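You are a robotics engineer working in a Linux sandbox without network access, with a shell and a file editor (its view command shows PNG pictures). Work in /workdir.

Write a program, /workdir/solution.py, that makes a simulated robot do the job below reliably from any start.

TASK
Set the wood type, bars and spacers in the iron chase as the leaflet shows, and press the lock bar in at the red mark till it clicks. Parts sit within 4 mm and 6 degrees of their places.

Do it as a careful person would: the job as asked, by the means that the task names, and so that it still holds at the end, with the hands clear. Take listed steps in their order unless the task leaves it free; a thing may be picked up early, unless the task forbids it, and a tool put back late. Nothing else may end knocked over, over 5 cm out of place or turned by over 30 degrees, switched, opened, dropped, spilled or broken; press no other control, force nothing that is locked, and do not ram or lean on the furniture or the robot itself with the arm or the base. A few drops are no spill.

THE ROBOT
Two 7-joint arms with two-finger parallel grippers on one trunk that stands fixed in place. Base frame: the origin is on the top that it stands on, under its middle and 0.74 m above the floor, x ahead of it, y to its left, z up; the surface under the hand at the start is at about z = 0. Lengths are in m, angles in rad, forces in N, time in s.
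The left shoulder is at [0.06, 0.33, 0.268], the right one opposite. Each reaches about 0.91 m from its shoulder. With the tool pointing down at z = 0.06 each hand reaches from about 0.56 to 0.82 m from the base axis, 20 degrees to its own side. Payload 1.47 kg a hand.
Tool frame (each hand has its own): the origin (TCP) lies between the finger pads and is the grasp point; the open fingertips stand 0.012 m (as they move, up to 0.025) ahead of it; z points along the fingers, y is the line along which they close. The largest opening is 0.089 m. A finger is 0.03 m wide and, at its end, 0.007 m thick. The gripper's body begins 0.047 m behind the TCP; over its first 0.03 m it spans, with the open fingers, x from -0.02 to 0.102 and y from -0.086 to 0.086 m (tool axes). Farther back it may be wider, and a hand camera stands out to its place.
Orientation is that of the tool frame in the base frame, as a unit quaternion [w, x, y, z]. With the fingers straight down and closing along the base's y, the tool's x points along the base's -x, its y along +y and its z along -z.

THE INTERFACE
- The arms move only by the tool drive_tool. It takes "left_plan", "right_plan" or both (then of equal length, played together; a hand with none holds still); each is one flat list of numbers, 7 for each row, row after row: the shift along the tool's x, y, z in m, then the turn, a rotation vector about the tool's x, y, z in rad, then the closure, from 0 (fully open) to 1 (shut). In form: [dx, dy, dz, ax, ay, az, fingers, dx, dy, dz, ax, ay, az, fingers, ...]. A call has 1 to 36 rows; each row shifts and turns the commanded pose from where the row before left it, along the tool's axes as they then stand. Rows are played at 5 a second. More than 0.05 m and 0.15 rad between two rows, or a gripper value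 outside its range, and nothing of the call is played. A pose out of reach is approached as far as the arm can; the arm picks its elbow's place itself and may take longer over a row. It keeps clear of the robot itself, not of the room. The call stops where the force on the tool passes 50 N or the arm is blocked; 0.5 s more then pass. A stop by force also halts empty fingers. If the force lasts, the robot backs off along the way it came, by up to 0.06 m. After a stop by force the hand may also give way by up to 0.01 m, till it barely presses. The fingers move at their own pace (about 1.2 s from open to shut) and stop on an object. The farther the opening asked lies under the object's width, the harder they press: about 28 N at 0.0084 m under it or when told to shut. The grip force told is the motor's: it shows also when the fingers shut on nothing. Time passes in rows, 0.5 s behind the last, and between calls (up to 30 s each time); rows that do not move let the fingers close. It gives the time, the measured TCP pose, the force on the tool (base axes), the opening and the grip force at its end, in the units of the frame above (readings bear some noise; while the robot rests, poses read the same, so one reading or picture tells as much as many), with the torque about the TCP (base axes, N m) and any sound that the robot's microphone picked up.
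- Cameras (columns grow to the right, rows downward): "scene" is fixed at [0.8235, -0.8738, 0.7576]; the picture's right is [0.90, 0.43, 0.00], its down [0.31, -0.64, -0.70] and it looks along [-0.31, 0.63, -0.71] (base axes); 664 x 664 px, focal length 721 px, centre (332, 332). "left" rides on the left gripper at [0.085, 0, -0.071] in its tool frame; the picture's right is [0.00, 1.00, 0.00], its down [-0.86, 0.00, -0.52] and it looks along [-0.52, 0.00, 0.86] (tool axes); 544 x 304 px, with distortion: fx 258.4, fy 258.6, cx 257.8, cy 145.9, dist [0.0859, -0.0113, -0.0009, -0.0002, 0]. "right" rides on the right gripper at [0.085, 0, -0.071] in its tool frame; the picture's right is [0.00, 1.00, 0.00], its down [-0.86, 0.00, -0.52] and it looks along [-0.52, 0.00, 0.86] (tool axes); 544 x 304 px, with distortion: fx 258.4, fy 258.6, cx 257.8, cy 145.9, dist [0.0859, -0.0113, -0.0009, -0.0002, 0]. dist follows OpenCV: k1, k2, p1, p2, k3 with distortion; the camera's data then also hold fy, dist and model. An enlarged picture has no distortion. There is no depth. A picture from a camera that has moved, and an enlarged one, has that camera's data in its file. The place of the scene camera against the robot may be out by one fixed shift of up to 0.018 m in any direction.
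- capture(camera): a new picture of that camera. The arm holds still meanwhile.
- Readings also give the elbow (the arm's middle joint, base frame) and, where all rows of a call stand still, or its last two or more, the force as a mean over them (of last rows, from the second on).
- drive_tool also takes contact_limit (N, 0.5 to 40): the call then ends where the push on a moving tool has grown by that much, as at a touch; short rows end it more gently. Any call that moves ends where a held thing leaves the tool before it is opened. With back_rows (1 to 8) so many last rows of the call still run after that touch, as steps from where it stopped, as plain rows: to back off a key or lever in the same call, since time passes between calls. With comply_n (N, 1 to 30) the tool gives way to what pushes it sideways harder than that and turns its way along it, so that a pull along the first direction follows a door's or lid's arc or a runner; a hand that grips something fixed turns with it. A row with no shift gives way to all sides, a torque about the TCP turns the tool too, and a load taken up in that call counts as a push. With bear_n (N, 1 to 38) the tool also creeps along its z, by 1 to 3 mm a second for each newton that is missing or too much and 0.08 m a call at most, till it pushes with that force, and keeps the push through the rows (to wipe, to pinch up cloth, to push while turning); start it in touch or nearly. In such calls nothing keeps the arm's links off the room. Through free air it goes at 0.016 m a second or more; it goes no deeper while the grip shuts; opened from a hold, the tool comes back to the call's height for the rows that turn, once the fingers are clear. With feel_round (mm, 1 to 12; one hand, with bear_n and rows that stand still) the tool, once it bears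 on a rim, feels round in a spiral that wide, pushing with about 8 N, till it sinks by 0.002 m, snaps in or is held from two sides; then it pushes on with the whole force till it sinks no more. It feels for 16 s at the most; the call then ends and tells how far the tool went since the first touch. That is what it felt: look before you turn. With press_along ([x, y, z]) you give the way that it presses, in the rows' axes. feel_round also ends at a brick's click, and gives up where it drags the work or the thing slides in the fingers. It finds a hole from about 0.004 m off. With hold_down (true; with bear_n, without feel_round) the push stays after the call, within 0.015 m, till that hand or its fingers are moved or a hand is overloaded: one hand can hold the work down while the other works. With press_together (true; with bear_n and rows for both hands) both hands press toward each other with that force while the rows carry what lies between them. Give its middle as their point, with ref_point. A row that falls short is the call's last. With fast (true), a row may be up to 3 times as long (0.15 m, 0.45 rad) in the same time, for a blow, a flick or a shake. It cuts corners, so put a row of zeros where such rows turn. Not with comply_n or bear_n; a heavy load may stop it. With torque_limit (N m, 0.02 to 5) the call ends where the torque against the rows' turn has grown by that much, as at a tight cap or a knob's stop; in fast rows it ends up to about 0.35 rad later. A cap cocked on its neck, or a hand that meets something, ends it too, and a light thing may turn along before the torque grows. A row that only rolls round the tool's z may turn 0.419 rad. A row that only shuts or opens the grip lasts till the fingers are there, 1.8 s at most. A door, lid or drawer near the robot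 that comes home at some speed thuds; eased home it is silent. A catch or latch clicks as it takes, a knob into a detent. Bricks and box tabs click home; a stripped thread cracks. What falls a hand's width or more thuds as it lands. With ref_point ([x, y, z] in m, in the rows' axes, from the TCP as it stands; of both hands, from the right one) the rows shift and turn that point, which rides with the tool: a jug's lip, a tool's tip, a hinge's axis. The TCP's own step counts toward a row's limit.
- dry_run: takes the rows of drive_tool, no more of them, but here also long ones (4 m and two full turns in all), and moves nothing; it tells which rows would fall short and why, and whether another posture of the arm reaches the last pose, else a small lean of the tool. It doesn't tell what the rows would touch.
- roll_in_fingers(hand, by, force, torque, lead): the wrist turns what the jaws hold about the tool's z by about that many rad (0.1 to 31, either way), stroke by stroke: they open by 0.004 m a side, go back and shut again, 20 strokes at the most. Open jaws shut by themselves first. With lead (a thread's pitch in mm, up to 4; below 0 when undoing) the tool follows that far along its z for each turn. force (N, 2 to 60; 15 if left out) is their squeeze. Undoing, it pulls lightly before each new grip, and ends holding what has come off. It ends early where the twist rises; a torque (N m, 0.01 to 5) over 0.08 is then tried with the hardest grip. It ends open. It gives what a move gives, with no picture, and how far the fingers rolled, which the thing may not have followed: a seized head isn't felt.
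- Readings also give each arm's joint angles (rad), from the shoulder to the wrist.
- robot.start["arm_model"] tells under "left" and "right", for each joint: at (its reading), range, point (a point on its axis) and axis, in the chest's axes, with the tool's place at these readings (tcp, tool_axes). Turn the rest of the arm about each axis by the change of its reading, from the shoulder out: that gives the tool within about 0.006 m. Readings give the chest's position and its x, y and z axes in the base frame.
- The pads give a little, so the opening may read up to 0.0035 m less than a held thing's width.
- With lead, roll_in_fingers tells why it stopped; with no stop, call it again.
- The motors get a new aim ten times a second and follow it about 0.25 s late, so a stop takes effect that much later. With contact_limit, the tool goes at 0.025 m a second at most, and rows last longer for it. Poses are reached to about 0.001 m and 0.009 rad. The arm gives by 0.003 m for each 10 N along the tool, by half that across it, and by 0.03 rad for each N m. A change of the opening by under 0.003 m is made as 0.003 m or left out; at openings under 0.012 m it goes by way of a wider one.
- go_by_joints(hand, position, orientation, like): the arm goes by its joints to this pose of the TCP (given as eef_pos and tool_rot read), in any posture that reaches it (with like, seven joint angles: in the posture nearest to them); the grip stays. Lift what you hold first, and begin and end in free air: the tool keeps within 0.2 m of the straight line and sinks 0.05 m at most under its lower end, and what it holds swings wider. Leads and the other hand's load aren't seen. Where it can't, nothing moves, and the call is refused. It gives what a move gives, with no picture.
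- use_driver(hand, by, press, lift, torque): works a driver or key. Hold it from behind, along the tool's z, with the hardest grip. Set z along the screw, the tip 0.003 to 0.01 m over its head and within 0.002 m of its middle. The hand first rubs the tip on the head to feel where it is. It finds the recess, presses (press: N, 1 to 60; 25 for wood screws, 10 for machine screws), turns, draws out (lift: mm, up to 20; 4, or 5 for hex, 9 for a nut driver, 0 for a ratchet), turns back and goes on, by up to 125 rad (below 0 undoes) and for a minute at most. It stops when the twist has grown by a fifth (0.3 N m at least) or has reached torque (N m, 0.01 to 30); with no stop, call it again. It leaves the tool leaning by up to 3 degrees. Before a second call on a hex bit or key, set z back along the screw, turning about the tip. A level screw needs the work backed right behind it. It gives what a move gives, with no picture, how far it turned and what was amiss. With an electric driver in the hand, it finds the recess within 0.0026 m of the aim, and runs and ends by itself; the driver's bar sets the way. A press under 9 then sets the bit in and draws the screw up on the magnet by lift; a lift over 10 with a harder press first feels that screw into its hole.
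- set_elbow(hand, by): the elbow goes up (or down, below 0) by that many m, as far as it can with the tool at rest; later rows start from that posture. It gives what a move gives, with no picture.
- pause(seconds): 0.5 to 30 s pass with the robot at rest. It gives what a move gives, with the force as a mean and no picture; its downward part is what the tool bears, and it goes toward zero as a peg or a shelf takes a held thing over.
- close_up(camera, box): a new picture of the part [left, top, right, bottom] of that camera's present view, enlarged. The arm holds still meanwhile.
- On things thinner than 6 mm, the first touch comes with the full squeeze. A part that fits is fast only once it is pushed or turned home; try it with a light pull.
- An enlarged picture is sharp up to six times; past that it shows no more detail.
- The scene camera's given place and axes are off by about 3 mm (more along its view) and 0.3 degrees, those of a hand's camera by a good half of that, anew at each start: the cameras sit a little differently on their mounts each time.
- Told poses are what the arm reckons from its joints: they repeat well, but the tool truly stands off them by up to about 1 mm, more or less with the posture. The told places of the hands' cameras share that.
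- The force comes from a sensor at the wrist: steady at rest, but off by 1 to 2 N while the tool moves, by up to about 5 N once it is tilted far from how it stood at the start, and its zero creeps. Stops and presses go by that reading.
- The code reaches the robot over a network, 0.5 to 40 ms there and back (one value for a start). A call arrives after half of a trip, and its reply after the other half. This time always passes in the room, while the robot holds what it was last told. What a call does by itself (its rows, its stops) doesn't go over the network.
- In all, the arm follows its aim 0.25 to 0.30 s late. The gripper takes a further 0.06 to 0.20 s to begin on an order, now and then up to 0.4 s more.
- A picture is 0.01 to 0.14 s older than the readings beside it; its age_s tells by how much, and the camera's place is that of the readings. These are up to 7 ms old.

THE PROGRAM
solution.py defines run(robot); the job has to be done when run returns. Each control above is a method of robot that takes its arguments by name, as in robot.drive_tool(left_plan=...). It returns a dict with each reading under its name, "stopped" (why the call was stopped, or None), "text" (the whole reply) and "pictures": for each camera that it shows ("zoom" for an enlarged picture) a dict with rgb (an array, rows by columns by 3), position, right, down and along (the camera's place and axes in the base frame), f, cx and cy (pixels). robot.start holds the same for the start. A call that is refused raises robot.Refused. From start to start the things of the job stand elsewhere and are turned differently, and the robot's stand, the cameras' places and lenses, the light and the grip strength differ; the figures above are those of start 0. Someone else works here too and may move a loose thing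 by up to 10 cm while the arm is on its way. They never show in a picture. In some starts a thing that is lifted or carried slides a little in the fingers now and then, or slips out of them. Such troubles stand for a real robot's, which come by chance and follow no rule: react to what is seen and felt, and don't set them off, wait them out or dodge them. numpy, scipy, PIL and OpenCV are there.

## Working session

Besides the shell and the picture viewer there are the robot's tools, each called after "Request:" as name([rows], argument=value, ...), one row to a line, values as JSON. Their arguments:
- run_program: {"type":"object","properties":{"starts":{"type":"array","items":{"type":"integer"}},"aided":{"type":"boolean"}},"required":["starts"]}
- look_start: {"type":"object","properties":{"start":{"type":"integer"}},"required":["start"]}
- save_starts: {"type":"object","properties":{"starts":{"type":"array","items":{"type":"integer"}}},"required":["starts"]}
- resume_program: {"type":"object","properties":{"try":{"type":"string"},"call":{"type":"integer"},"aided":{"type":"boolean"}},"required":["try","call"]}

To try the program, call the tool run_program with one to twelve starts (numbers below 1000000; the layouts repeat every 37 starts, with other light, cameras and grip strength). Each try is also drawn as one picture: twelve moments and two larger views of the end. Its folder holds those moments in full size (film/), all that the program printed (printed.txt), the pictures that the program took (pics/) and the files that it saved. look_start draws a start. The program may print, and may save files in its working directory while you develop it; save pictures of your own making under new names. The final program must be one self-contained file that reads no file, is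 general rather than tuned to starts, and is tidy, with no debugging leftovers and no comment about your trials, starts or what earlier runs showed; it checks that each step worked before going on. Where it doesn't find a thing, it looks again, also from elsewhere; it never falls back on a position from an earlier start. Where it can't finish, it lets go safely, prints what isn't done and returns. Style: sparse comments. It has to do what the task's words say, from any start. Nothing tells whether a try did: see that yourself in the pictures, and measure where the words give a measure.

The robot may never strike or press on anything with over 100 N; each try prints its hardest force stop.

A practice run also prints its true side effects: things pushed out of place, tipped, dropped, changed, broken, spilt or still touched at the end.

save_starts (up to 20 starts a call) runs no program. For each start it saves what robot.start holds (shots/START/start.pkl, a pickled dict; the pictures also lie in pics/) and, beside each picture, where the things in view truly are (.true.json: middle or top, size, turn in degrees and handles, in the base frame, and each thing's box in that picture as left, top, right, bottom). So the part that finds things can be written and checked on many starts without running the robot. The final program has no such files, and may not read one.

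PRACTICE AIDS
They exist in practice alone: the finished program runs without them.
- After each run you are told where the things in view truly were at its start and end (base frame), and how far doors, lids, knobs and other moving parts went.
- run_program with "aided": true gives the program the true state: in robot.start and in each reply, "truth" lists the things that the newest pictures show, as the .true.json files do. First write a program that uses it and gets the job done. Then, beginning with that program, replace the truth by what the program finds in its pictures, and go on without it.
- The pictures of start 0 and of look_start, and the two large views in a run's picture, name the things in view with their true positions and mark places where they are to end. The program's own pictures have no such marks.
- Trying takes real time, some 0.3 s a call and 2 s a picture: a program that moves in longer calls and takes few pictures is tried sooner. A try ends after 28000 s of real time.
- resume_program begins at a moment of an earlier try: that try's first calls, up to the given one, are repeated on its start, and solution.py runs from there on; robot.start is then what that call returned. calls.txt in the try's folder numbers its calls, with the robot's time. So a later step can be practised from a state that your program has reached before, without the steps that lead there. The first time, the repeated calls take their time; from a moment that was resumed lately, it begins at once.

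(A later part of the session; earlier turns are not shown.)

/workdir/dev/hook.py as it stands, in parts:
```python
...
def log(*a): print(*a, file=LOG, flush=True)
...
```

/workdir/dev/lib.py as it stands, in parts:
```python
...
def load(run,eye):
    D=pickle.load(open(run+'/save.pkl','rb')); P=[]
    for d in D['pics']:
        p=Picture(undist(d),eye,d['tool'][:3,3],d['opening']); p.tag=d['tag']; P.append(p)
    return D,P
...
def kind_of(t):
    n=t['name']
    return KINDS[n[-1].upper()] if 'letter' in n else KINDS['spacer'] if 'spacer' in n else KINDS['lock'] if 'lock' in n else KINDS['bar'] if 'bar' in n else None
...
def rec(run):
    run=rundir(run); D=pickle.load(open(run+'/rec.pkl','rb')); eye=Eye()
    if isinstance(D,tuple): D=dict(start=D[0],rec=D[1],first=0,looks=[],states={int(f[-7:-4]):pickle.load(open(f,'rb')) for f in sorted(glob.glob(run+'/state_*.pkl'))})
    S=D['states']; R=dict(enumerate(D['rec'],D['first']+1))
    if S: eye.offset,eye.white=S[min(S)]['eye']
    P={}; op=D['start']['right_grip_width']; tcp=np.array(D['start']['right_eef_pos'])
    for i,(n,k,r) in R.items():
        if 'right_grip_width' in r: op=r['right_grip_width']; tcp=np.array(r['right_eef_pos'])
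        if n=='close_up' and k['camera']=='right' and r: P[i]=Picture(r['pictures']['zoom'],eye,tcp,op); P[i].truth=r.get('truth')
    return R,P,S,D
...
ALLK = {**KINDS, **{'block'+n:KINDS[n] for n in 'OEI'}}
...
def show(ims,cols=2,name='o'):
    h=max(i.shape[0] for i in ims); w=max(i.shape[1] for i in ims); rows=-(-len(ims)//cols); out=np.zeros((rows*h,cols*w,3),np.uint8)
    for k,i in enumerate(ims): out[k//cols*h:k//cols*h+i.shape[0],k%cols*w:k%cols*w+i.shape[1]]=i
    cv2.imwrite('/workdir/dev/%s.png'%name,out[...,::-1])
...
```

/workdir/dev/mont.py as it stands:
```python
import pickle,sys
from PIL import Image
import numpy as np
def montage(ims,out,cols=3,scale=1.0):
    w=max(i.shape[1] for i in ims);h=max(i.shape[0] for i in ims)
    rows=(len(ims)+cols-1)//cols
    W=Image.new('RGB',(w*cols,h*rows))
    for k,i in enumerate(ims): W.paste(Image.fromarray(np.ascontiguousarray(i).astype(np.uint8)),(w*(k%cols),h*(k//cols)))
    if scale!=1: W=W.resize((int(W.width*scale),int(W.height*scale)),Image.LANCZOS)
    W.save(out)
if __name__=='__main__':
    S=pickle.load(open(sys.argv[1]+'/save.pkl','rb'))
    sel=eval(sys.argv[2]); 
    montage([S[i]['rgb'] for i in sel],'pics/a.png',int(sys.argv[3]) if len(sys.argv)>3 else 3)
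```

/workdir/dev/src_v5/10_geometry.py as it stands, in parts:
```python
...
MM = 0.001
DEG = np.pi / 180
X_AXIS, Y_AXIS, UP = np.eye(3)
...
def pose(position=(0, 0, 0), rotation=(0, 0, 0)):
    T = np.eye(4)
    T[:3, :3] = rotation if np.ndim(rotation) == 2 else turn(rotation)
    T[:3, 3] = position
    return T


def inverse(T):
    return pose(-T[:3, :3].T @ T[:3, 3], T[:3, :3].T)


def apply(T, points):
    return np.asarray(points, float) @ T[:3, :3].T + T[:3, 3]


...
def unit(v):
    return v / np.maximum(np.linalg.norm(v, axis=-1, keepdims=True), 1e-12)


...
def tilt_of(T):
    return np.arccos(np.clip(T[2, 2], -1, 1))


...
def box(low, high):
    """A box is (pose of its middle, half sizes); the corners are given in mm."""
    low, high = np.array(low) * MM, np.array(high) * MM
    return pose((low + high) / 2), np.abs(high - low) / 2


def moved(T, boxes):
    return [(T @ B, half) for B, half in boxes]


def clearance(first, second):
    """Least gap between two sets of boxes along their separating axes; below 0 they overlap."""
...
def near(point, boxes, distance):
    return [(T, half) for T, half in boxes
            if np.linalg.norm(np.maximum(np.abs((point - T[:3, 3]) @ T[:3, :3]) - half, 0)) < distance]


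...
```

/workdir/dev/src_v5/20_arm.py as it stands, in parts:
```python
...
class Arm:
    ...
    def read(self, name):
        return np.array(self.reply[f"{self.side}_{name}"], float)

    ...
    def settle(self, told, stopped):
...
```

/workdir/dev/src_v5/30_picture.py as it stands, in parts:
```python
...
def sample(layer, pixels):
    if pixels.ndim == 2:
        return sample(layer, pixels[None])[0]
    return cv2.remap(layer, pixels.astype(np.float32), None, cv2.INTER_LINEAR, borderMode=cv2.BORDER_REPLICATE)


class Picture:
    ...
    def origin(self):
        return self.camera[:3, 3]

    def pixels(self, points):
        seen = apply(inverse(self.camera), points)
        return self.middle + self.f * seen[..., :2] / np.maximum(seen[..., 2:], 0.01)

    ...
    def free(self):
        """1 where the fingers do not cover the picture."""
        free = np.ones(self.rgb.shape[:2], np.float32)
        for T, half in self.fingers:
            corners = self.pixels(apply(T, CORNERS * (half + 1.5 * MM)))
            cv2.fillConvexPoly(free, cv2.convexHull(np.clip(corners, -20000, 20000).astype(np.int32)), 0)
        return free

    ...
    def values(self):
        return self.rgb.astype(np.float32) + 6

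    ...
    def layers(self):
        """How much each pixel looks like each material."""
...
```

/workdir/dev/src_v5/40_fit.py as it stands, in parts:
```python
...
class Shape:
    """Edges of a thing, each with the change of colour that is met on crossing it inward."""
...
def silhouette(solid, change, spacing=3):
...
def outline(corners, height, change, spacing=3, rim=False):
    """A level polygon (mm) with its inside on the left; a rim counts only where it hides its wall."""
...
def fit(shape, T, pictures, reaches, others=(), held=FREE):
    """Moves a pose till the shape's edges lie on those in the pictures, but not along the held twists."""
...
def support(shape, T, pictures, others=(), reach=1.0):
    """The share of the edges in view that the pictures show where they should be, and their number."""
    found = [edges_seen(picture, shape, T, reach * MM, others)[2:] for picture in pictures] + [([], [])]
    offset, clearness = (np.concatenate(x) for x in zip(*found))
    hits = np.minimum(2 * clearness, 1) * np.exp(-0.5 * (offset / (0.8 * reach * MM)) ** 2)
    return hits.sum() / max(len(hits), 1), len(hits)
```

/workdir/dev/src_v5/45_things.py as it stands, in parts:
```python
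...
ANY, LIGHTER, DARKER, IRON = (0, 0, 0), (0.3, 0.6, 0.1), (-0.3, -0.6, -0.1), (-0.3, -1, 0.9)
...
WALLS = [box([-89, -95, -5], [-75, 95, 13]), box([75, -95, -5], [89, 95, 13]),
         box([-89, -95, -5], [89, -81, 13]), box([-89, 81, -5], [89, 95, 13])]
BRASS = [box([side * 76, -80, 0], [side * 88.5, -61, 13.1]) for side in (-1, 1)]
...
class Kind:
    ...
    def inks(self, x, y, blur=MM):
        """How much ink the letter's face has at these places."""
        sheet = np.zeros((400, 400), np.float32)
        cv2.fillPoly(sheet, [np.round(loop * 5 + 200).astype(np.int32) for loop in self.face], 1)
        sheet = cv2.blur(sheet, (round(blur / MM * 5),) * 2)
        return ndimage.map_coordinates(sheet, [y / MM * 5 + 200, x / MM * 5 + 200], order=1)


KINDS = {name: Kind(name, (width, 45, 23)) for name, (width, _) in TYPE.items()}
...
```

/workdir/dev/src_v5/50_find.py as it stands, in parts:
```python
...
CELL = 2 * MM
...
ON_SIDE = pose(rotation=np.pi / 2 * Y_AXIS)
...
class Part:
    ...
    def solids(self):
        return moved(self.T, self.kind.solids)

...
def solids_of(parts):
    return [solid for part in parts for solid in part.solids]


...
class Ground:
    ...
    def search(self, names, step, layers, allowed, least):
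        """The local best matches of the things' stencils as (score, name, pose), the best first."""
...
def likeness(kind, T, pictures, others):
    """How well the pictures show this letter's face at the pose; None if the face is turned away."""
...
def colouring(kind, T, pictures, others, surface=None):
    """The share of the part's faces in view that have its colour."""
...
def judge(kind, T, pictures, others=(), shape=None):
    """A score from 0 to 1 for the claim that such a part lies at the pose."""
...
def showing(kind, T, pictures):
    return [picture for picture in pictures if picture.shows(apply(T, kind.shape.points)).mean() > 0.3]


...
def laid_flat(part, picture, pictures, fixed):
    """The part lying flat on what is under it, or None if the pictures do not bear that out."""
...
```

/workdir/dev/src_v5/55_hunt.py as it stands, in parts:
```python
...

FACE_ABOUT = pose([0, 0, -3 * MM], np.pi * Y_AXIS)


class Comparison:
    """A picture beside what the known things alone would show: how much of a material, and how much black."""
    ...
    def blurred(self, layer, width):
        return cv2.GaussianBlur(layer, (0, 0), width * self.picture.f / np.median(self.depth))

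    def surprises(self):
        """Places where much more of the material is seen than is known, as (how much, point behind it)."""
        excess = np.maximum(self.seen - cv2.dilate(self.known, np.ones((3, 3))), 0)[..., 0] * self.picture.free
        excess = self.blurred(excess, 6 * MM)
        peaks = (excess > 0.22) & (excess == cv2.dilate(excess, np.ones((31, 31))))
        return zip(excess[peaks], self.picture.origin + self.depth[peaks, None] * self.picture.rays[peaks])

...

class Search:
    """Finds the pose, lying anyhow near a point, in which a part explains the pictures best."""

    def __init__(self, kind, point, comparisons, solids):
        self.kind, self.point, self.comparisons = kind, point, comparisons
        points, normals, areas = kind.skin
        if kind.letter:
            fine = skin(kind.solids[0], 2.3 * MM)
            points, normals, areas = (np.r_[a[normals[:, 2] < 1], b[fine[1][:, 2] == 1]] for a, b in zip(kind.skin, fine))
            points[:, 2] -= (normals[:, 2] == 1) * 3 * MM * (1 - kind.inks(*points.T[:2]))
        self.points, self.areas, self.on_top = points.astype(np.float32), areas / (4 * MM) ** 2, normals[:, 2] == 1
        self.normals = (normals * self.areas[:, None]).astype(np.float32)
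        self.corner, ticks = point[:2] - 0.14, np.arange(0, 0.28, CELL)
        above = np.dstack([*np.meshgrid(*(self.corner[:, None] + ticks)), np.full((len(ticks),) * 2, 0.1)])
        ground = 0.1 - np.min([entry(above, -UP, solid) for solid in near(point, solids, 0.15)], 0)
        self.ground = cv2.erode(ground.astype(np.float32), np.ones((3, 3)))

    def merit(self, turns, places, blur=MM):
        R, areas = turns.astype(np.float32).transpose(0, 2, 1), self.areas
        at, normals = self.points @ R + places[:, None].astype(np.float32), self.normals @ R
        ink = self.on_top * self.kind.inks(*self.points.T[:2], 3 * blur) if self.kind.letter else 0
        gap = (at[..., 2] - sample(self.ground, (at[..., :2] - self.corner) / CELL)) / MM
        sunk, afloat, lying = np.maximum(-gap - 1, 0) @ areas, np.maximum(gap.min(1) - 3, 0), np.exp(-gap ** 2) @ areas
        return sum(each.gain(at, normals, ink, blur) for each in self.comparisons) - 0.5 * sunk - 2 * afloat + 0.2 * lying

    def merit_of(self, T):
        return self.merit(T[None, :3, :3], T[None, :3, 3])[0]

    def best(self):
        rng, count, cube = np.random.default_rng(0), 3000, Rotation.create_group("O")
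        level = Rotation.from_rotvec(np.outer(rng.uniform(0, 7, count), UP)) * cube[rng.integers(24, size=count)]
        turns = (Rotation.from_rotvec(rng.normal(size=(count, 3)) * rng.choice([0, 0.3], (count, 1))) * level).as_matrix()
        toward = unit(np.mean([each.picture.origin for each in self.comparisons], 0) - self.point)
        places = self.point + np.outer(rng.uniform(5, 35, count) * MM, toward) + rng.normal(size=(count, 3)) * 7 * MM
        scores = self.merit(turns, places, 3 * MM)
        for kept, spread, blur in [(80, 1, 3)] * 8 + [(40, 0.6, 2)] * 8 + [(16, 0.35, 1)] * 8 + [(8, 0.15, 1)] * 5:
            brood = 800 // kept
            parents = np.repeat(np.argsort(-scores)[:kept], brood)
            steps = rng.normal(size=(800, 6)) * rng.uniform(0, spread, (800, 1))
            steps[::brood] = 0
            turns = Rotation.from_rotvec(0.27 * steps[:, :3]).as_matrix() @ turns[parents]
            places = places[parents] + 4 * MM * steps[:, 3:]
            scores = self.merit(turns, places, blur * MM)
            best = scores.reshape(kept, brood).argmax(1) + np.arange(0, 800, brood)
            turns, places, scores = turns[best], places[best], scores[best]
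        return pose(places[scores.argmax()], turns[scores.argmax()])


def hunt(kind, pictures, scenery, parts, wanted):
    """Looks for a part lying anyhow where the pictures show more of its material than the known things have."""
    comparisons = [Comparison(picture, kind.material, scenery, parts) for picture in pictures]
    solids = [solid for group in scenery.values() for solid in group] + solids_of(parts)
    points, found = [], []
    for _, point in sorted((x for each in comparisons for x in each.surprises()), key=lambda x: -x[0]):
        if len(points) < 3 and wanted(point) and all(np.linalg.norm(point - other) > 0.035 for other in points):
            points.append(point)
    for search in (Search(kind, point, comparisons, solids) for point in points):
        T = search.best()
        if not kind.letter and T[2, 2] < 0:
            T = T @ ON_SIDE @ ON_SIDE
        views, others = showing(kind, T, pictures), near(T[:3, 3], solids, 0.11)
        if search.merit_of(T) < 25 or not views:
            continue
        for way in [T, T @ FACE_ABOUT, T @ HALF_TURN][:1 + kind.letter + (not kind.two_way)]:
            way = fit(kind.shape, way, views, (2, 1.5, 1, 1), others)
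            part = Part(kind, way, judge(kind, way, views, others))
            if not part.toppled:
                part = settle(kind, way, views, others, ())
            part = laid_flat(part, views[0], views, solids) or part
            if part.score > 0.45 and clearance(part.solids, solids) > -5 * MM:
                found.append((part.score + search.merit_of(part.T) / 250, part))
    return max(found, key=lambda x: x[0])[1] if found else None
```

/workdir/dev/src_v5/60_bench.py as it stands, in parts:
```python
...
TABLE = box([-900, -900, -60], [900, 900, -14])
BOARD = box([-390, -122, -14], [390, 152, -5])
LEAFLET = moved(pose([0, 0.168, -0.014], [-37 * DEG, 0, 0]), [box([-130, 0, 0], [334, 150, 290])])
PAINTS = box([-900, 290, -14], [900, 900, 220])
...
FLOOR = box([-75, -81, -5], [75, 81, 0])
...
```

View /workdir/dev/o.png

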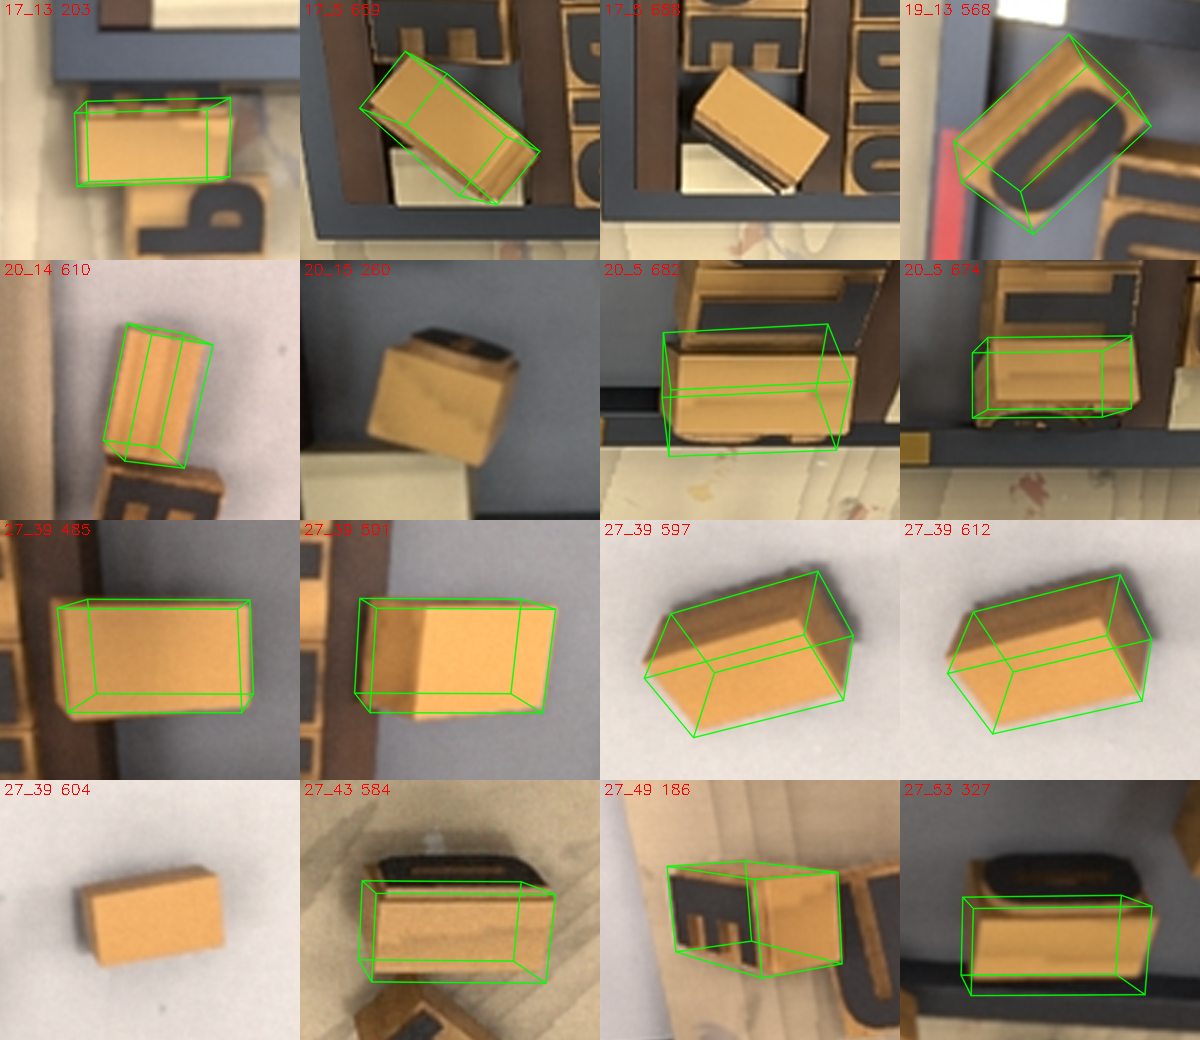

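```bash
cd /workdir/dev; cat > n3.py <<'E'
# Search alone, variants
from lib import *
import lib, multiprocessing as mp, os
cv2.setNumThreads(1)
out=pickle.load(open('n1.pkl','rb'))
cases=[c for g in out for c in g[:2]]
def scenery(c): return {"plain": moved(c['room'], [TABLE, PAINTS, *LEAFLET]), "pale": moved(c['room'], [BOARD]), "iron": moved(c['chase'], [FLOOR, *WALLS]), "amber": moved(c['chase'], BRASS)}
def err(T,t): return np.linalg.norm(T[:3,3]-t['centre'])*1e3, abs(tilt_of(T)/DEG-t['tilt'])
class C2(Comparison):
    def gain(self, points, normals, ink, blur, faces):
        if blur not in self.stacks:
            seen = self.blurred(self.seen, blur)
            amiss = np.sum((seen - self.blurred(self.known, blur)) ** 2, 2)
            depth = cv2.dilate(self.depth, np.ones((3, 3))) * np.pad(self.picture.free[1:-1, 1:-1], 1)
            light = self.blurred(np.log(self.picture.values[...,0])*self.seen[...,0], blur/2)/(self.blurred(self.seen[...,0], blur/2)+1e-4)
            self.stacks[blur] = np.dstack([seen, amiss, depth, light])
        rays = self.picture.origin.astype(np.float32) - points
        distance = np.sqrt(np.einsum("npi,npi->np", rays, rays))
        material, black, amiss, depth, light = np.moveaxis(self.picture.read(self.stacks[blur], points), -1, 0)
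        area = np.maximum(np.einsum("npi,npi->np", rays, normals), 0) / distance * (distance < depth + 2 * MM)
        w=area*material*(1-ink); light=light-5
        return np.sum(area * (amiss - (material + ink - 1) ** 2 - V['bk']*(black - ink) ** 2), 1), np.array([w@faces,(w*light)@faces,(w*light**2)@faces])
class S2(Search):
    def merit(self, turns, places, blur=MM):
        R, areas = turns.astype(np.float32).transpose(0, 2, 1), self.areas
        at, normals = self.points @ R + places[:, None].astype(np.float32), self.normals @ R
        ink = self.on_top * self.kind.inks(*self.points.T[:2], 3 * blur) if self.kind.letter else 0
        gap = (at[..., 2] - sample(self.ground, (at[..., :2] - self.corner) / CELL)) / MM
        sunk, afloat, lying = np.maximum(-gap - 1, 0) @ areas, np.maximum(gap.min(1) - 3, 0), np.exp(-gap ** 2) @ areas
        faces=np.c_[self.normals>0,self.normals<0].astype(np.float32)
        g=[each.gain(at, normals, ink, blur, faces) for each in self.comparisons]
        sums=[x[1] for x in g]
        if V['joint']: sums=[sum(sums)]
        var=sum((s[2]-s[1]**2/(s[0]+1e-3)).sum(1) for s in sums)
        return sum(x[0] for x in g) - V['lam']*var - 0.5 * sunk - 2 * afloat + V['ly'] * lying
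VS=eval(sys.argv[1])
def go(k):
    global V
    c=cases[k]; t=c['t']; kind=kind_of(t); parts=[Part(KINDS[a],T) for a,T in c['parts']]; sc=scenery(c)
    cs=[C2(p,'amber',sc,parts) for p in c['pics']]; solids=[s for g in sc.values() for s in g]+solids_of(parts)
    pts=[p for s,p in sorted([s for x in cs for s in x.surprises()],key=lambda s:-s[0]) if np.linalg.norm(p-t['centre'])<0.05]
    res=[]
    for v in VS:
        V=dict(lam=0,joint=0,ly=0.2,bk=1); V.update(v)
        if not pts: res.append((99,99,0)); continue
        s=S2(kind,pts[0],cs,solids); T=s.best(); e=min([err(T,t),err(T@FACE_ABOUT,t)],key=lambda e:e[0]+e[1]/3); res.append((*e,s.merit_of(T),err(T,t)[1]))
    for p in c['pics']:
        for a in ('layers','values','free','rays'): p.__dict__.pop(a,0)
    return res
with mp.Pool(2) as p: res=p.map(go,range(len(cases)),1)
ok=lambda e:e[0]<3 and e[1]<10
for c,r in zip(cases,res):
    if not all(map(ok,r)): print('%-12s %4d %s t%3d'%(c['run'],c['n'],kind_of(c['t']).name,c['t']['tilt']),' | '.join('%s%4.1f %3.0f %3.0f'%(' *'[not ok(e)],*e[:3]) for e in r))
print(len(cases),[sum(ok(r[i]) for r in res) for i in range(len(VS))],[sum(ok(r[i]) and r[i][3]<10 for r in res) for i in range(len(VS))])
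E
export OMP_NUM_THREADS=1 OPENBLAS_NUM_THREADS=1; timeout 570 python3 n3.py "[{},dict(lam=5),dict(lam=15),dict(lam=5,joint=1),dict(lam=15,joint=1)]"
```

```text
017_start13   203 E t 61 * 6.4  60 122 | * 7.5  16 115 | * 6.9  15 106 | * 7.4  16 114 |   2.6   8 102
017_start18   388 E t 21 * 1.7  10  87 |   1.4   9  81 | * 3.1   2  74 |   1.3   5  81 |   3.0   2  72
017_start2    370 O t 32 * 0.4  11 183 | * 0.5  11 175 |   0.6  10 158 | * 0.5  10 174 | * 0.7  10 156
017_start2    361 O t 32 * 0.6  11 184 |   0.7  10 175 |   0.7   9 158 | * 0.5  10 175 |   0.9   9 157
017_start5    659 N t 66 * 1.5  12 188 |   1.0  10 181 |   1.4   7 174 | * 3.4   7 181 |   1.4   7 174
017_start5    688 N t 66 * 3.3  39 186 | * 3.0   4 174 | * 3.0   4 166 | * 3.1   4 161 |   2.1   3 127
019_start13   155 E t 90   1.8   0 130 |   1.5   2 119 | * 3.6  15 110 | * 2.9  12 110 | * 3.5  14  84
020_start14   610 N t180 * 2.3  87 141 |   1.3   4 134 |   1.6   4 127 |   1.1   4 132 |   1.5   6 121
020_start15   268 O t 90   1.1   0 232 |   0.8   6 193 | * 2.4  13 162 |   1.4   9 192 | * 2.5  13 159
020_start15   276 O t 90   1.1   1 237 |   2.3   9 203 | * 2.7  12 176 |   2.2   9 200 | *11.2  63 163
020_start5    530 D t 90   0.6   4 142 | * 1.2  11 121 | *17.6  42  80 | * 2.3  17 115 | *13.5  42  87
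020_start5    682 S t 60 * 5.7  29 233 | * 3.7  19 221 | * 3.0  55 204 | * 5.6  28 220 | * 3.8  16 204
020_start5    674 S t 60 * 4.4  16 220 | * 4.3  16 210 | * 4.5  17 191 | * 4.3  17 208 | * 4.1  17 185
027_start39   485 O t150 * 9.2  28 281 |   2.7   1 270 |   2.1   1 264 |   2.8   1 267 |   2.4   1 255
027_start39   597 O t180 * 2.2  86 146 |   0.8   0 137 |   0.8   2 131 |   0.8   1 136 |   0.8   1 130
027_start39   612 O t180 * 2.1  86 146 |   1.3   1 136 |   0.9   2 130 |   1.3   2 135 |   0.9   2 128
027_start43   584 D t 90 * 2.8  18 110 | * 3.5  19 105 | * 4.2  21 101 | * 3.7  19 103 | * 4.0  20  95
027_start49   186 E t 43   1.7   5  76 |   1.6   5  73 |   2.8   3  66 |   1.6   5  72 | * 3.1   3  64
027_start53   327 O t 90 * 6.8  30 235 | * 6.5  33 206 | * 6.2  37 166 | * 6.3  33 206 | * 6.6  38 166
027_start53   312 O t 90 * 7.2  30 235 | * 6.9  34 204 | * 8.6  46 163 | * 6.7  34 204 | * 8.4  43 162
027_start53   399 O t 90 *19.6  89 263 | *19.5  89 219 |   0.5   6 150 | *20.5  86 210 |   0.5   6 148
027_start53   511 O t 90 *20.3  88 266 | *20.1  88 221 | *23.5   1 156 | *20.2  89 215 |   0.6   5 149
64 [np.int64(47), np.int64(53), np.int64(51), np.int64(50), np.int64(53)] [np.int64(47), np.int64(53), np.int64(51), np.int64(50), np.int64(52)]
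```

```bash
cd /workdir/dev; cat > n4.py <<'E'
from lib import *
out=pickle.load(open('n1.pkl','rb')); ims=[]
for key in sys.argv[1:]:
    c=[c for g in out for c in g if key in c['run']+'_%d'%c['n']][0]
    for p in c['pics']:
        q=p.pixels(np.array(c['t']['centre'])); s=3
        for im in (p.rgb,(np.dstack([p.layers['amber'],p.layers['amber']*0.6,p.layers['iron']])*255).astype(np.uint8)):
            im=cv2.resize(im,None,fx=s,fy=s,interpolation=cv2.INTER_CUBIC)
            x,y=int(np.clip(q[0]*s-150,0,im.shape[1]-300)),int(np.clip(q[1]*s-130,0,im.shape[0]-260)); ims.append(im[y:y+260,x:x+300].copy())
show(ims,4)
E
python3 n4.py 53_327 43_584 t5_682 15_260
```

```text
(no output)
```

View /workdir/dev/o.png

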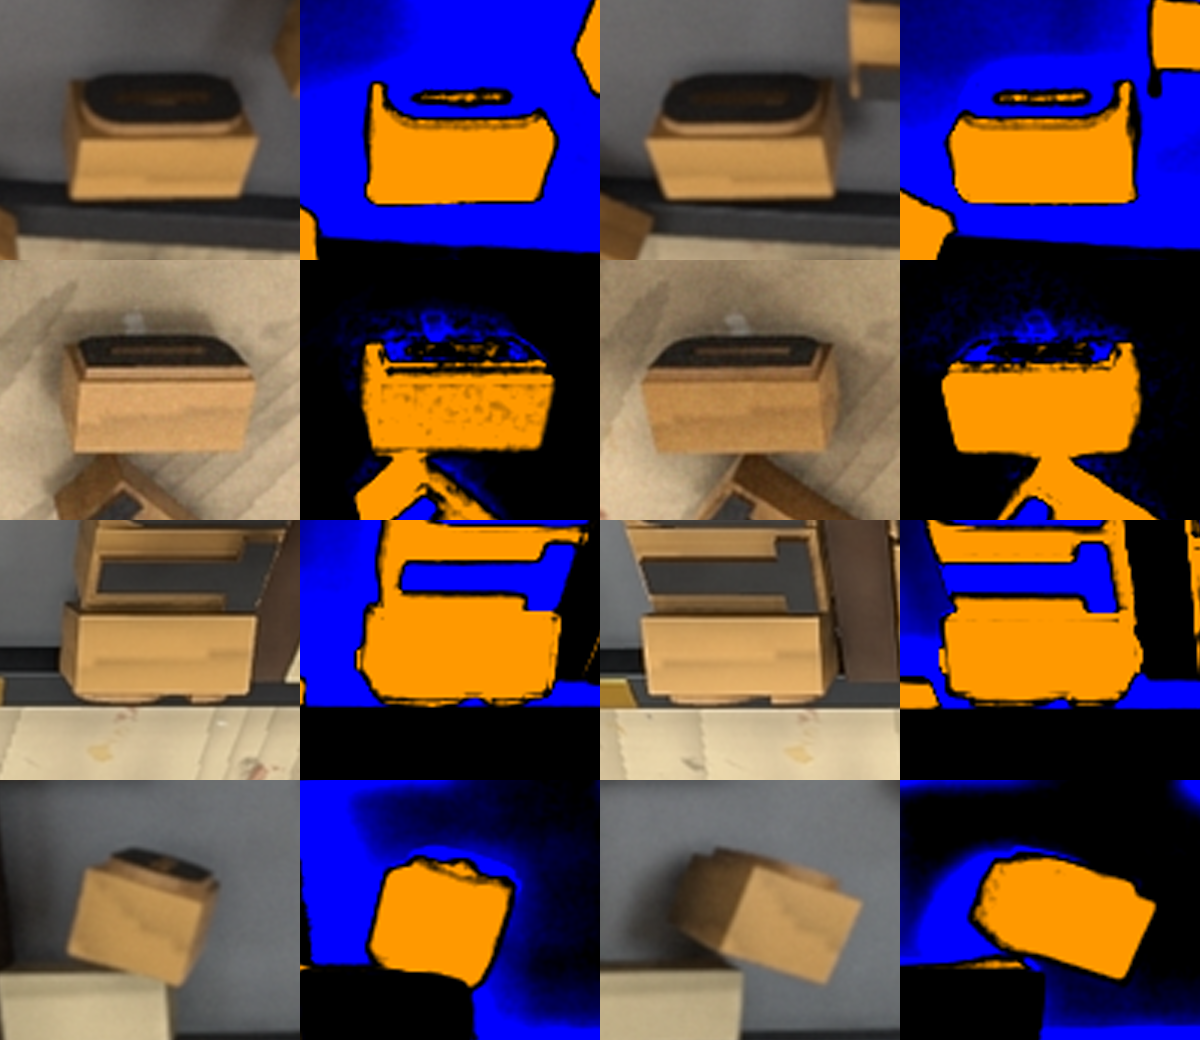

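```bash
cd /workdir/dev; python3 - <<'E'
s=open('n3.py').read()
s=s.replace("class S2(Search):\n","""class S2(Search):
    def __init__(self,kind,*a):
        Search.__init__(self,kind,*a)
        self.faces=np.c_[self.normals>0,self.normals<0].astype(np.float32)
        if V['wall']:
            rows=[r for loop in kind.face for r in outline(loop,kind.half[2]/MM-1.5,ANY,4)]
            P=np.array([r[0] for r in rows]); Nn=np.array([r[2] for r in rows])
            Nn*=np.where(kind.inks(*(P+MM*Nn).T[:2])>0.5,-1,1)[:,None]
            per=sum(np.linalg.norm(loop-np.roll(loop,1,0),axis=1).sum() for loop in kind.face); a=per/len(P)*3/16*V['wall']
            self.points=np.r_[self.points,P].astype(np.float32); self.normals=np.r_[self.normals,Nn*a].astype(np.float32)
            self.areas=np.r_[self.areas,np.zeros(len(P))]; self.on_top=np.r_[self.on_top,np.zeros(len(P),bool)]; self.faces=np.r_[self.faces,np.zeros((len(P),6),np.float32)]
        if V['notop']: self.faces[:,2]=0
""").replace("        faces=np.c_[self.normals>0,self.normals<0].astype(np.float32)\n","        faces=self.faces\n").replace("dict(lam=0,joint=0,ly=0.2,bk=1)","dict(lam=0,joint=0,ly=0.2,bk=1,wall=0,notop=0)")
open('n3.py','w').write(s)
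E
export OMP_NUM_THREADS=1 OPENBLAS_NUM_THREADS=1; timeout 570 python3 n3.py "[dict(wall=1),dict(lam=6,wall=1),dict(lam=6,wall=0.6,notop=1),dict(lam=12,wall=1,notop=1),dict(lam=12,wall=1,notop=1,joint=1)]"
```

```text
017_start13   203 E t 61 *10.6  27 131 | * 9.1  28 124 | * 9.0  28 119 | * 8.7  24 118 | * 9.0  26 117
017_start15   556 O t 42 * 4.3  14 145 |   1.3   3 138 |   1.1   3 137 |   1.4   3 139 |   1.6   3 137
017_start5    688 N t 66   1.0   6 212 |   2.4   5 200 |   2.3   6 186 |   2.4   8 198 | * 3.0   7 170
019_start13   155 E t 90   0.8   1 134 | * 3.0  13 126 |   1.8   5 122 |   2.3   6 126 |   2.2   5 106
020_start14   610 N t180 * 1.3  90 156 | * 3.1  80 143 |   1.6   4 134 | * 3.4  78 137 | * 3.3  79 135
020_start15   268 O t 90   1.4   2 247 | * 1.4  10 202 |   1.4  10 196 | *10.5  65 182 | *11.0  65 180
020_start15   276 O t 90   1.5   1 251 |   1.5   9 215 |   2.2  10 209 | *12.8  65 195 | * 7.4  64 191
020_start5    530 D t 90   1.1   4 151 | *18.4  43  96 |   1.7   2 139 |   1.2   1 137 | * 5.3  11 108
020_start5    682 S t 60 * 5.6  29 258 | * 3.9   2 249 | * 5.7  28 235 | * 3.2   2 242 | * 3.6   2 243
020_start5    674 S t 60 * 6.6  32 240 | * 4.8  12 218 | * 4.3  16 210 | * 4.1   8 216 | * 4.4  10 213
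026_start44   195 O t 20 * 3.2   2 101 | * 3.1   2  92 | * 3.0   2 101 | * 3.0   1  99 | * 3.0   2  97
027_start39   524 O t150 * 6.4  18 298 |   2.7   0 279 |   2.7   1 275 |   2.4   0 275 |   2.6   1 269
027_start39   485 O t150 * 5.2  24 301 | * 6.4  29 280 |   2.8   0 275 |   2.7   0 275 |   2.6   1 268
027_start39   597 O t180 * 2.8  85 156 | * 3.8  76 146 |   1.3   2 139 | * 3.8  75 142 | * 3.9  75 141
027_start39   612 O t180 * 2.9  85 156 | * 4.0  76 147 | * 4.0  75 139 | * 4.0  74 143 | * 3.9  75 141
027_start43   584 D t 90 * 2.0  18 118 | * 1.9  20 109 | * 6.0  29 105 | * 6.1  29 107 | * 6.9  29 102
027_start43   598 D t180 * 1.9  89 135 | * 2.0  90 131 |   1.7   5 126 | * 2.0  90 126 | * 2.0  89 126
027_start46   458 O t180 * 3.3  89 133 | * 4.0  89 129 |   1.1   6 123 | * 2.5  90 126 | * 2.1  89 122
027_start46   450 O t180 * 3.5  87 129 | * 3.6  87 126 | * 3.4  87 118 | * 3.6  86 124 | * 3.5  86 124
027_start53   327 O t 90 * 4.6  38 255 | * 5.3  37 229 | * 5.3  37 213 |   1.6   9 208 |   1.7  10 208
027_start53   312 O t 90 * 5.1  39 254 | * 5.7  37 228 | * 5.9  36 212 | * 2.4  11 209 |   2.1  10 209
027_start53   399 O t 90 *20.8   4 281 | *19.9   4 232 | *20.0   3 221 | *20.3   5 202 | *20.2   4 188
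027_start53   511 O t 90 *20.8   4 285 | *19.6   5 234 | *19.8   4 223 | *20.3   4 200 | *20.4   1 196
64 [np.int64(46), np.int64(45), np.int64(53), np.int64(48), np.int64(47)] [np.int64(44), np.int64(43), np.int64(52), np.int64(47), np.int64(47)]
```

```bash
cd /workdir/dev; cat > n5.py <<'E'
# diverse finalists, refined by edges; dump features
from lib import *
import lib, multiprocessing as mp, os
cv2.setNumThreads(1)
src=open('n3.py').read(); exec(src[src.index('out=pickle'):src.index('VS=eval')])
cases=[c for g in out for c in g[:3]]
V=dict(lam=6,joint=0,ly=0.2,bk=1,wall=0,notop=1)
def allshape(kind):
    sh=kind.shape; body=sh.solids[0]
    rows=list(zip(sh.points,sh.along,sh.inward,sh.normals,sh.change))
    inner=[(p,a,i,(n[0],-n[1]),ANY) for p,a,i,n,c in silhouette(body,ANY)]
    return Shape(sh.solids,rows,inner)
def finalists(self,K=8):
        rng, count, cube = np.random.default_rng(0), 3000, Rotation.create_group("O")
        level = Rotation.from_rotvec(np.outer(rng.uniform(0, 7, count), UP)) * cube[rng.integers(24, size=count)]
        turns = (Rotation.from_rotvec(rng.normal(size=(count, 3)) * rng.choice([0, 0.3], (count, 1))) * level).as_matrix()
        toward = unit(np.mean([each.picture.origin for each in self.comparisons], 0) - self.point)
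        places = self.point + np.outer(rng.uniform(5, 35, count) * MM, toward) + rng.normal(size=(count, 3)) * 7 * MM
        scores = self.merit(turns, places, 3 * MM)
        for kept, spread, blur in [(80, 1, 3)] * 8 + [(40, 0.6, 2)] * 8 + [(16, 0.35, 1)] * 8 + [(K, 0.15, 1)] * 5:
            brood = 800 // kept
            alike=(turns[:,:,2]@turns[:,:,2].T>0.96)&(np.abs(turns[:,:,1]@turns[:,:,1].T)>0.96)&(scores>scores[:,None]) if len(scores)<100 else np.zeros((len(scores),1))
            parents = np.repeat(np.argsort(1000*alike.any(1)-scores)[:kept], brood)
            steps = rng.normal(size=(800, 6)) * rng.uniform(0, spread, (800, 1))
            steps[::brood] = 0
            turns = Rotation.from_rotvec(0.27 * steps[:, :3]).as_matrix() @ turns[parents]
            places = places[parents] + 4 * MM * steps[:, 3:]
            scores = self.merit(turns, places, blur * MM)
            best = scores.reshape(kept, brood).argmax(1) + np.arange(0, 800, brood)
            turns, places, scores = turns[best], places[best], scores[best]
        return [pose(places[i], turns[i]) for i in np.argsort(-scores)]
def go(k):
    c=cases[k]; t=c['t']; kind=kind_of(t); parts=[Part(KINDS[a],T) for a,T in c['parts']]; sc=scenery(c); pics=c['pics']
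    cs=[C2(p,'amber',sc,parts) for p in pics]; solids=[s for g in sc.values() for s in g]+solids_of(parts)
    pts=[p for s,p in sorted([s for x in cs for s in x.surprises()],key=lambda s:-s[0]) if np.linalg.norm(p-t['centre'])<0.05]
    res=[]
    if pts:
        s=S2(kind,pts[0],cs,solids); A=allshape(kind)
        for T0 in finalists(s):
            others=near(T0[:3,3],solids,0.11)
            for which,sh in enumerate((kind.shape,A)):
                T=fit(sh,T0,pics,(2,1.5,1,1),others); p=Part(kind,T,judge(kind,T,pics,others))
                q=laid_flat(Part(kind,T,0),pics[0],pics,solids)
                for fl,T in enumerate([T]+([q.T] if q else [])):
                    res.append(dict(which=which,flat=fl,e=err(T,t),m0=s.merit_of(T0),m=s.merit_of(T),j=judge(kind,T,pics,others),s=support(kind.shape,T,pics,others),sa=support(A,T,pics,others),cl=clearance(moved(T,kind.solids),solids)*1e3,T=T))
    for p in c['pics']:
        for a in ('layers','values','free','rays'): p.__dict__.pop(a,0)
    return c['run'],c['n'],kind.name,t['tilt'],res
with mp.Pool(2) as p: res=p.map(go,range(len(cases)),1)
pickle.dump(res,open('n5.pkl','wb'))
E
export OMP_NUM_THREADS=1 OPENBLAS_NUM_THREADS=1; time timeout 570 python3 n5.py
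cat > n6.py <<'E'
import pickle,numpy as np
res=pickle.load(open('n5.pkl','rb'))
ok=lambda r:r['e'][0]<3 and r['e'][1]<8
for which in (0,1):
    print('which',which,'oracle',sum(any(ok(r) for r in c[4] if r['which']==which) for c in res),len(res))
    for name,f in dict(m=lambda r,M:r['m'],j=lambda r,M:r['j'],sa=lambda r,M:r['sa'][0],saN=lambda r,M:r['sa'][0]*r['sa'][1]).items(): print(name,sum(ok(max((r for r in c[4] if r['which']==which),key=lambda r:f(r,0))) for c in res if c[4]),end='; ')
    print()
    for key in ('j','s','sa'):
      for fl in (0,0.1,0.2):
        print(key,fl,[sum(ok(max((r for r in c[4] if r['which']==which),key=lambda r:(r[key] if key=='j' else r[key][0])+fl*r['flat']+w*r['m']/max(x['m0'] for x in c[4]))) for c in res if c[4]) for w in (0.3,0.6,1,2,4)])
E
python3 n6.py | sed 's/np.int64//g'
```

```text
which 0 oracle 68 75
m 64; j 50; sa 59; saN 60; 
j 0 [(53), (55), (59), (61), (63)]
j 0.1 [(62), (64), (64), (65), (63)]
j 0.2 [(64), (64), (64), (65), (65)]
s 0 [(53), (55), (59), (61), (63)]
s 0.1 [(62), (64), (64), (65), (63)]
s 0.2 [(64), (64), (64), (65), (65)]
sa 0 [(63), (63), (64), (65), (62)]
sa 0.1 [(65), (65), (65), (65), (64)]
sa 0.2 [(65), (65), (66), (64), (64)]
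which 1 oracle 66 75
m 60; j 56; sa 58; saN 59; 
j 0 [(58), (61), (62), (64), (60)]
j 0.1 [(62), (64), (64), (65), (61)]
j 0.2 [(64), (64), (64), (65), (62)]
s 0 [(58), (61), (62), (64), (60)]
s 0.1 [(62), (64), (64), (65), (61)]
s 0.2 [(64), (64), (64), (65), (62)]
sa 0 [(61), (62), (63), (63), (60)]
sa 0.1 [(63), (63), (64), (63), (62)]
sa 0.2 [(63), (63), (64), (63), (62)]
real	2m3.879s
user	3m56.124s
sys	0m6.054s
```

```bash
cd /workdir/dev; cat > n7.py <<'E'
from lib import *
src=open('n3.py').read(); exec(src[src.index('out=pickle'):src.index('class C2')])
cases=[c for g in out for c in g[:3]]; res=pickle.load(open('n5.pkl','rb'))
ok=lambda r:r['e'][0]<3 and r['e'][1]<8
for c,r in zip(cases,res):
    g=[x for x in r[4] if ok(x) and x['which']==0]
    if not g: print(r[:4],'no good; best',sorted([tuple(np.round(x['e'])) for x in r[4]],key=lambda e:e[0]+e[1]/3)[:1]); continue
    x=max(g,key=lambda x:x['m']+10*x['flat']); kind=KINDS[r[2]]
    solids=[s for g in scenery(c).values() for s in g]+solids_of(Part(KINDS[a],T) for a,T in c['parts']); others=near(x['T'][:3,3],solids,0.11)
    if x['j']<0.66: print(r[:4],'j %.2f sup %.2f/%d of %d like %s col %.2f merit %.0f cl %.1f'%(x['j'],*x['s'],len(kind.shape.points),np.round(likeness(kind,x['T'],c['pics'],others) or -1,2),colouring(kind,x['T'],c['pics'],others),x['m'],x['cl']))
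E
python3 n7.py | sed 's/np.float64//g'
```

```text
('017_start15', 556, 'O', 42) j 0.64 sup 0.64/183 of 168 like 0.65 col 0.96 merit 123 cl -0.8
('017_start18', 570, 'I', 90) j 0.62 sup 0.62/130 of 134 like -1 col 0.99 merit 132 cl 0.0
('017_start18', 554, 'I', 90) j 0.66 sup 0.66/142 of 134 like -1 col 0.99 merit 117 cl 0.0
('017_start18', 538, 'I', 90) j 0.48 sup 0.48/133 of 134 like -1 col 0.95 merit 128 cl 0.0
('017_start19', 467, 'I', 90) j 0.62 sup 0.62/130 of 134 like -1 col 0.99 merit 133 cl 0.0
('017_start19', 518, 'I', 90) j 0.64 sup 0.64/130 of 134 like -1 col 0.99 merit 133 cl 0.0
('017_start5', 659, 'N', 66) j 0.55 sup 0.55/192 of 186 like -1 col 0.99 merit 179 cl -2.3
('017_start5', 688, 'N', 66) j 0.46 sup 0.46/192 of 186 like -1 col 0.99 merit 163 cl -1.4
('019_start13', 163, 'E', 90) j 0.56 sup 0.56/139 of 165 like -1 col 0.99 merit 153 cl 0.0
('019_start13', 155, 'E', 90) j 0.61 sup 0.61/189 of 165 like 0.68 col 0.97 merit 115 cl 0.0
('020_start14', 619, 'N', 180) j 0.54 sup 0.54/144 of 186 like -1 col 0.92 merit 130 cl 0.0
('020_start14', 610, 'N', 180) j 0.65 sup 0.65/128 of 186 like -1 col 0.90 merit 127 cl 0.0
('020_start15', 268, 'O', 90) j 0.66 sup 0.66/105 of 168 like -1 col 0.95 merit 175 cl 0.0
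('020_start15', 276, 'O', 90) j 0.64 sup 0.64/105 of 168 like -1 col 0.96 merit 183 cl 0.0
('020_start5', 522, 'D', 90) j 0.58 sup 0.58/153 of 178 like -1 col 0.96 merit 159 cl 0.0
('020_start5', 682, 'S', 60) no good; best [((3.0), (6.0))]
('020_start5', 674, 'S', 60) j 0.65 sup 0.65/151 of 164 like -1 col 0.99 merit 183 cl -2.8
('027_start39', 604, 'O', 180) j 0.66 sup 0.66/112 of 168 like -1 col 0.92 merit 90 cl -0.0
('027_start41', 242, 'E', 90) j 0.65 sup 0.65/142 of 165 like -1 col 0.98 merit 85 cl 0.0
('027_start41', 225, 'E', 90) j 0.66 sup 0.66/167 of 165 like -1 col 0.98 merit 75 cl 0.0
('027_start43', 584, 'D', 90) no good; best [((4.0), (17.0))]
('027_start43', 575, 'D', 90) j 0.56 sup 0.56/175 of 178 like -1 col 0.88 merit 96 cl 0.0
('027_start49', 186, 'E', 43) no good; best [((3.0), (2.0))]
('027_start49', 221, 'E', 90) j 0.60 sup 0.66/194 of 165 like 0.5 col 0.90 merit 84 cl 0.0
('027_start49', 216, 'E', 90) j 0.62 sup 0.62/152 of 165 like -1 col 0.88 merit 118 cl 0.0
('027_start53', 511, 'O', 90) no good; best [((23.0), (2.0))]
('027_start53', 399, 'O', 90) no good; best [((19.0), (4.0))]
('027_start53', 511, 'O', 90) no good; best [((18.0), (1.0))]
('027_start53', 383, 'O', 90) no good; best [((21.0), (6.0))]
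```

```bash
cd /workdir/dev; cat ed.py; python3 - <<'E'
from ed import *
f='/workdir/src/55_hunt.py'
s=open(f).read()
a=s.index('    def gain(self'); b=s.index('class Search')
s=s[:a]+'''    def gain(self, points, normals, ink, faces, blur):
        """How much better the picture is explained with each set of surface points, each face being lit evenly."""
        if blur not in self.stacks:
            seen, mask = self.blurred(self.seen, blur), self.seen[..., 0] + 1e-4
            amiss = np.sum((seen - self.blurred(self.known, blur)) ** 2, 2)
            depth = cv2.dilate(self.depth, np.ones((3, 3))) * np.pad(self.picture.free[1:-1, 1:-1], 1)
            light = self.blurred(np.log(self.picture.values[..., 0] / 128) * mask, blur / 2) / self.blurred(mask, blur / 2)
            self.stacks[blur] = np.dstack([seen, amiss, depth, light])
        rays = self.picture.origin.astype(np.float32) - points
        distance = np.sqrt(np.einsum("npi,npi->np", rays, rays))
        material, black, amiss, depth, light = np.moveaxis(self.picture.read(self.stacks[blur], points), -1, 0)
        area = np.maximum(np.einsum("npi,npi->np", rays, normals), 0) / distance * (distance < depth + 2 * MM)
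        weight, total, squares = ((area * material * light ** power) @ faces for power in range(3))
        uneven = np.sum(squares - total ** 2 / (weight + 1e-3), 1)
        return np.sum(area * (amiss - (material + ink - 1) ** 2 - (black - ink) ** 2), 1) - 6 * uneven


'''+s[b:]
s=s.replace('"""Finds the pose, lying anyhow near a point, in which a part explains the pictures best."""','"""Finds the poses, lying anyhow near a point, in which a part explains the pictures best."""')
s=s.replace('''        self.corner, ticks =''','''        self.faces = np.c_[normals > 0, normals < 0].astype(np.float32)
        self.faces[:, 2] *= not kind.letter
        self.corner, ticks =''')
s=s.replace('''        return sum(each.gain(at, normals, ink, blur) for each in self.comparisons) - 0.5 * sunk - 2 * afloat + 0.2 * lying''','''        gain = sum(each.gain(at, normals, ink, self.faces, blur) for each in self.comparisons)
        return 2 * gain / len(self.comparisons) - 0.5 * sunk - 2 * afloat + 0.2 * lying''')
s=s.replace('''            parents = np.repeat(np.argsort(-scores)[:kept], brood)
''','''            parents = np.repeat(np.argsort(-scores)[:kept], brood)
''')
s=s.replace('''        return pose(places[scores.argmax()], turns[scores.argmax()])
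''','''            # Of poses that are turned alike only the best is bred on.
            y, z = turns[..., 1], turns[..., 2]
            scores -= 1000 * np.any((z @ z.T > 0.96) & (np.abs(y @ y.T) > 0.96) & (scores > scores[:, None]), 1)
        return [pose(places[i], turns[i]) for i in np.flatnonzero(scores > max(0.7 * scores.max(), 25))]
''')
a=s.index('    for search in (Search(')
s=s[:a]+'''    for search in (Search(kind, point, comparisons, solids) for point in points):
        for T in search.best():
            views, others = showing(kind, T, pictures), near(T[:3, 3], solids, 0.11)
            if not views:
                continue
            if not kind.letter and T[2, 2] < 0:
                T = T @ ON_SIDE @ ON_SIDE
            T = fit(kind.shape, T, views, (2, 1.5, 1, 1), others)
            part = Part(kind, T, judge(kind, T, views, others))
            if not part.toppled:
                part = settle(kind, T, views, others, ())
            part = laid_flat(part, views[0], views, solids) or part
            if part.score > 0.45 and clearance(part.solids, solids) > -5 * MM:
                found.append((part.score + 0.15 * part.flat + search.merit_of(part.T) / 80, part))
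    return max(found, key=lambda x: x[0])[1] if found else None
'''
s=s.replace('''FACE_ABOUT = pose([0, 0, -3 * MM], np.pi * Y_AXIS)


''','')
open(f,'w').write(s)
E
export OMP_NUM_THREADS=1 OPENBLAS_NUM_THREADS=1; timeout 560 python3 n2.py
```

```text
def sub(f,a,b,n=1):
    f='/workdir/src/'+f.replace('.py','')+'.py' if '/' not in f else f
    s=open(f).read(); assert s.count(a)>=1,(f,a); assert n==0 or s.count(a)==n,(f,a,s.count(a)); open(f,'w').write(s.replace(a,b))
def between(f,a,b,new):
    f='/workdir/src/'+f.replace('.py','')+'.py' if '/' not in f else f
    s=open(f).read(); i=s.index(a); j=s.index(b,i) if b else len(s); open(f,'w').write(s[:i]+new+s[j:])
019_start13   163 E t 90 d0.22 | BAD E e 2.0 a 90 sc 0.66 | own 
019_start13   568 O t 23 d0.22 | BAD O e 2.7 a  1 sc 0.72 | own O e2.7 a1 0.72
020_start5    674 S t 60 d0.29 | BAD S e 4.9 a 46 sc 0.65 | own 
027_start39   604 O t180 d0.29 | BAD O e 2.6 a 17 sc 0.67 | own 
027_start49   186 E t 43 d0.22 | BAD E e 3.3 a  2 sc 0.84 | own 
027_start49   216 E t 90 d0.29 | BAD E e 0.7 a 90 sc 0.80 | own 
027_start53   399 O t 90 d0.22 | BAD O e43.7 a  0 sc 0.46 | own 
027_start53   511 O t 90 d0.22 | BAD O e43.3 a  0 sc 0.46 | own 
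027_start53   383 O t 90 d0.29 | BAD O e43.2 a  0 sc 0.45 | own 
ok 66 of 75 time 3.0
```

```bash
cd /workdir/dev; cat > n8.py <<'E'
from lib import *
import os
OVER=box([-85,-91,0],[85,91,80])
for run in sorted(glob.glob('/workdir/runs/02[0-7]*')):
    D=pickle.load(open(run+'/rec.pkl','rb')); seen={}
    TR=[(i,t) for i,(n,k,r) in enumerate(D['rec'],D['first']+1) for t in r.get('truth') or []]
    for n,s in D['states'].items():
        for k,T,sc in s['loose']:
            p=Part(ALLK[k],T,sc)
            if clearance(p.solids,moved(s['chase'],[OVER]))<0:
                d=min([np.linalg.norm(t['centre']-p.place) for i,t in TR if abs(i-n)<12 and kind_of(t) is p.kind] or [9])
                seen.setdefault((k,*np.round(apply(inverse(s['chase']),p.place)*100).astype(int).tolist()),[]).append((n,round(sc,2),round(d*1e3),round(tilt_of(T)/DEG)))
    print(os.path.basename(run),' '.join('%s x%d %s'%(k,len(v),v[0]) for k,v in seen.items() if v[0][2]>8).replace('np.float64','').replace('np.float32',''),'| real',sum(v[0][2]<=8 for v in seen.values()))
E
python3 n8.py
```

```text
020_start14 ('N', -4, 4, 1) x1 (475, (0.36), 201, 0) ('E', -1, 4, 1) x1 (475, (0.48), 206, 0) | real 1
020_start15 ('N', -4, 4, 1) x1 (256, (0.31), 108, 0) ('E', -1, 4, 1) x1 (256, (0.4), 85, 0) ('bar', 0, 7, 3) x1 (549, (0.83), 18, 0) | real 3
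020_start18 ('bar', -1, 7, 3) x2 (290, (0.79), 22, 6) ('O', -6, -2, 1) x1 (571, (0.1), 116, 0) ('I', -4, -2, 1) x1 (571, (0.11), 143, 0) ('D', -2, -2, 1) x1 (571, (0.33), 150, 0) | real 3
020_start19  | real 1
020_start5 ('O', 4, 4, 1) x1 (315, (0.05), 101, 0) | real 2
021_start19  | real 1
022_start15  | real 1
023_start15  | real 1
024_start15 ('O', -6, -2, 1) x1 (1059, (0.06), 115, 0) ('I', -4, -2, 1) x3 (1059, (0.1), 306, 0) ('D', -2, -2, 1) x1 (1059, (0.33), 276, 0) | real 0
025_start15  | real 0
026_start38  | real 0
026_start40  | real 0
026_start44  | real 0
026_start47  | real 0
026_start51  | real 0
026_start52  | real 0
027_start39  | real 3
027_start41 ('O', 4, 4, 1) x3 (495, (0.4), 10, 0) | real 6
027_start43  | real 3
027_start46  | real 1
027_start49  | real 0
027_start53  | real 1
```

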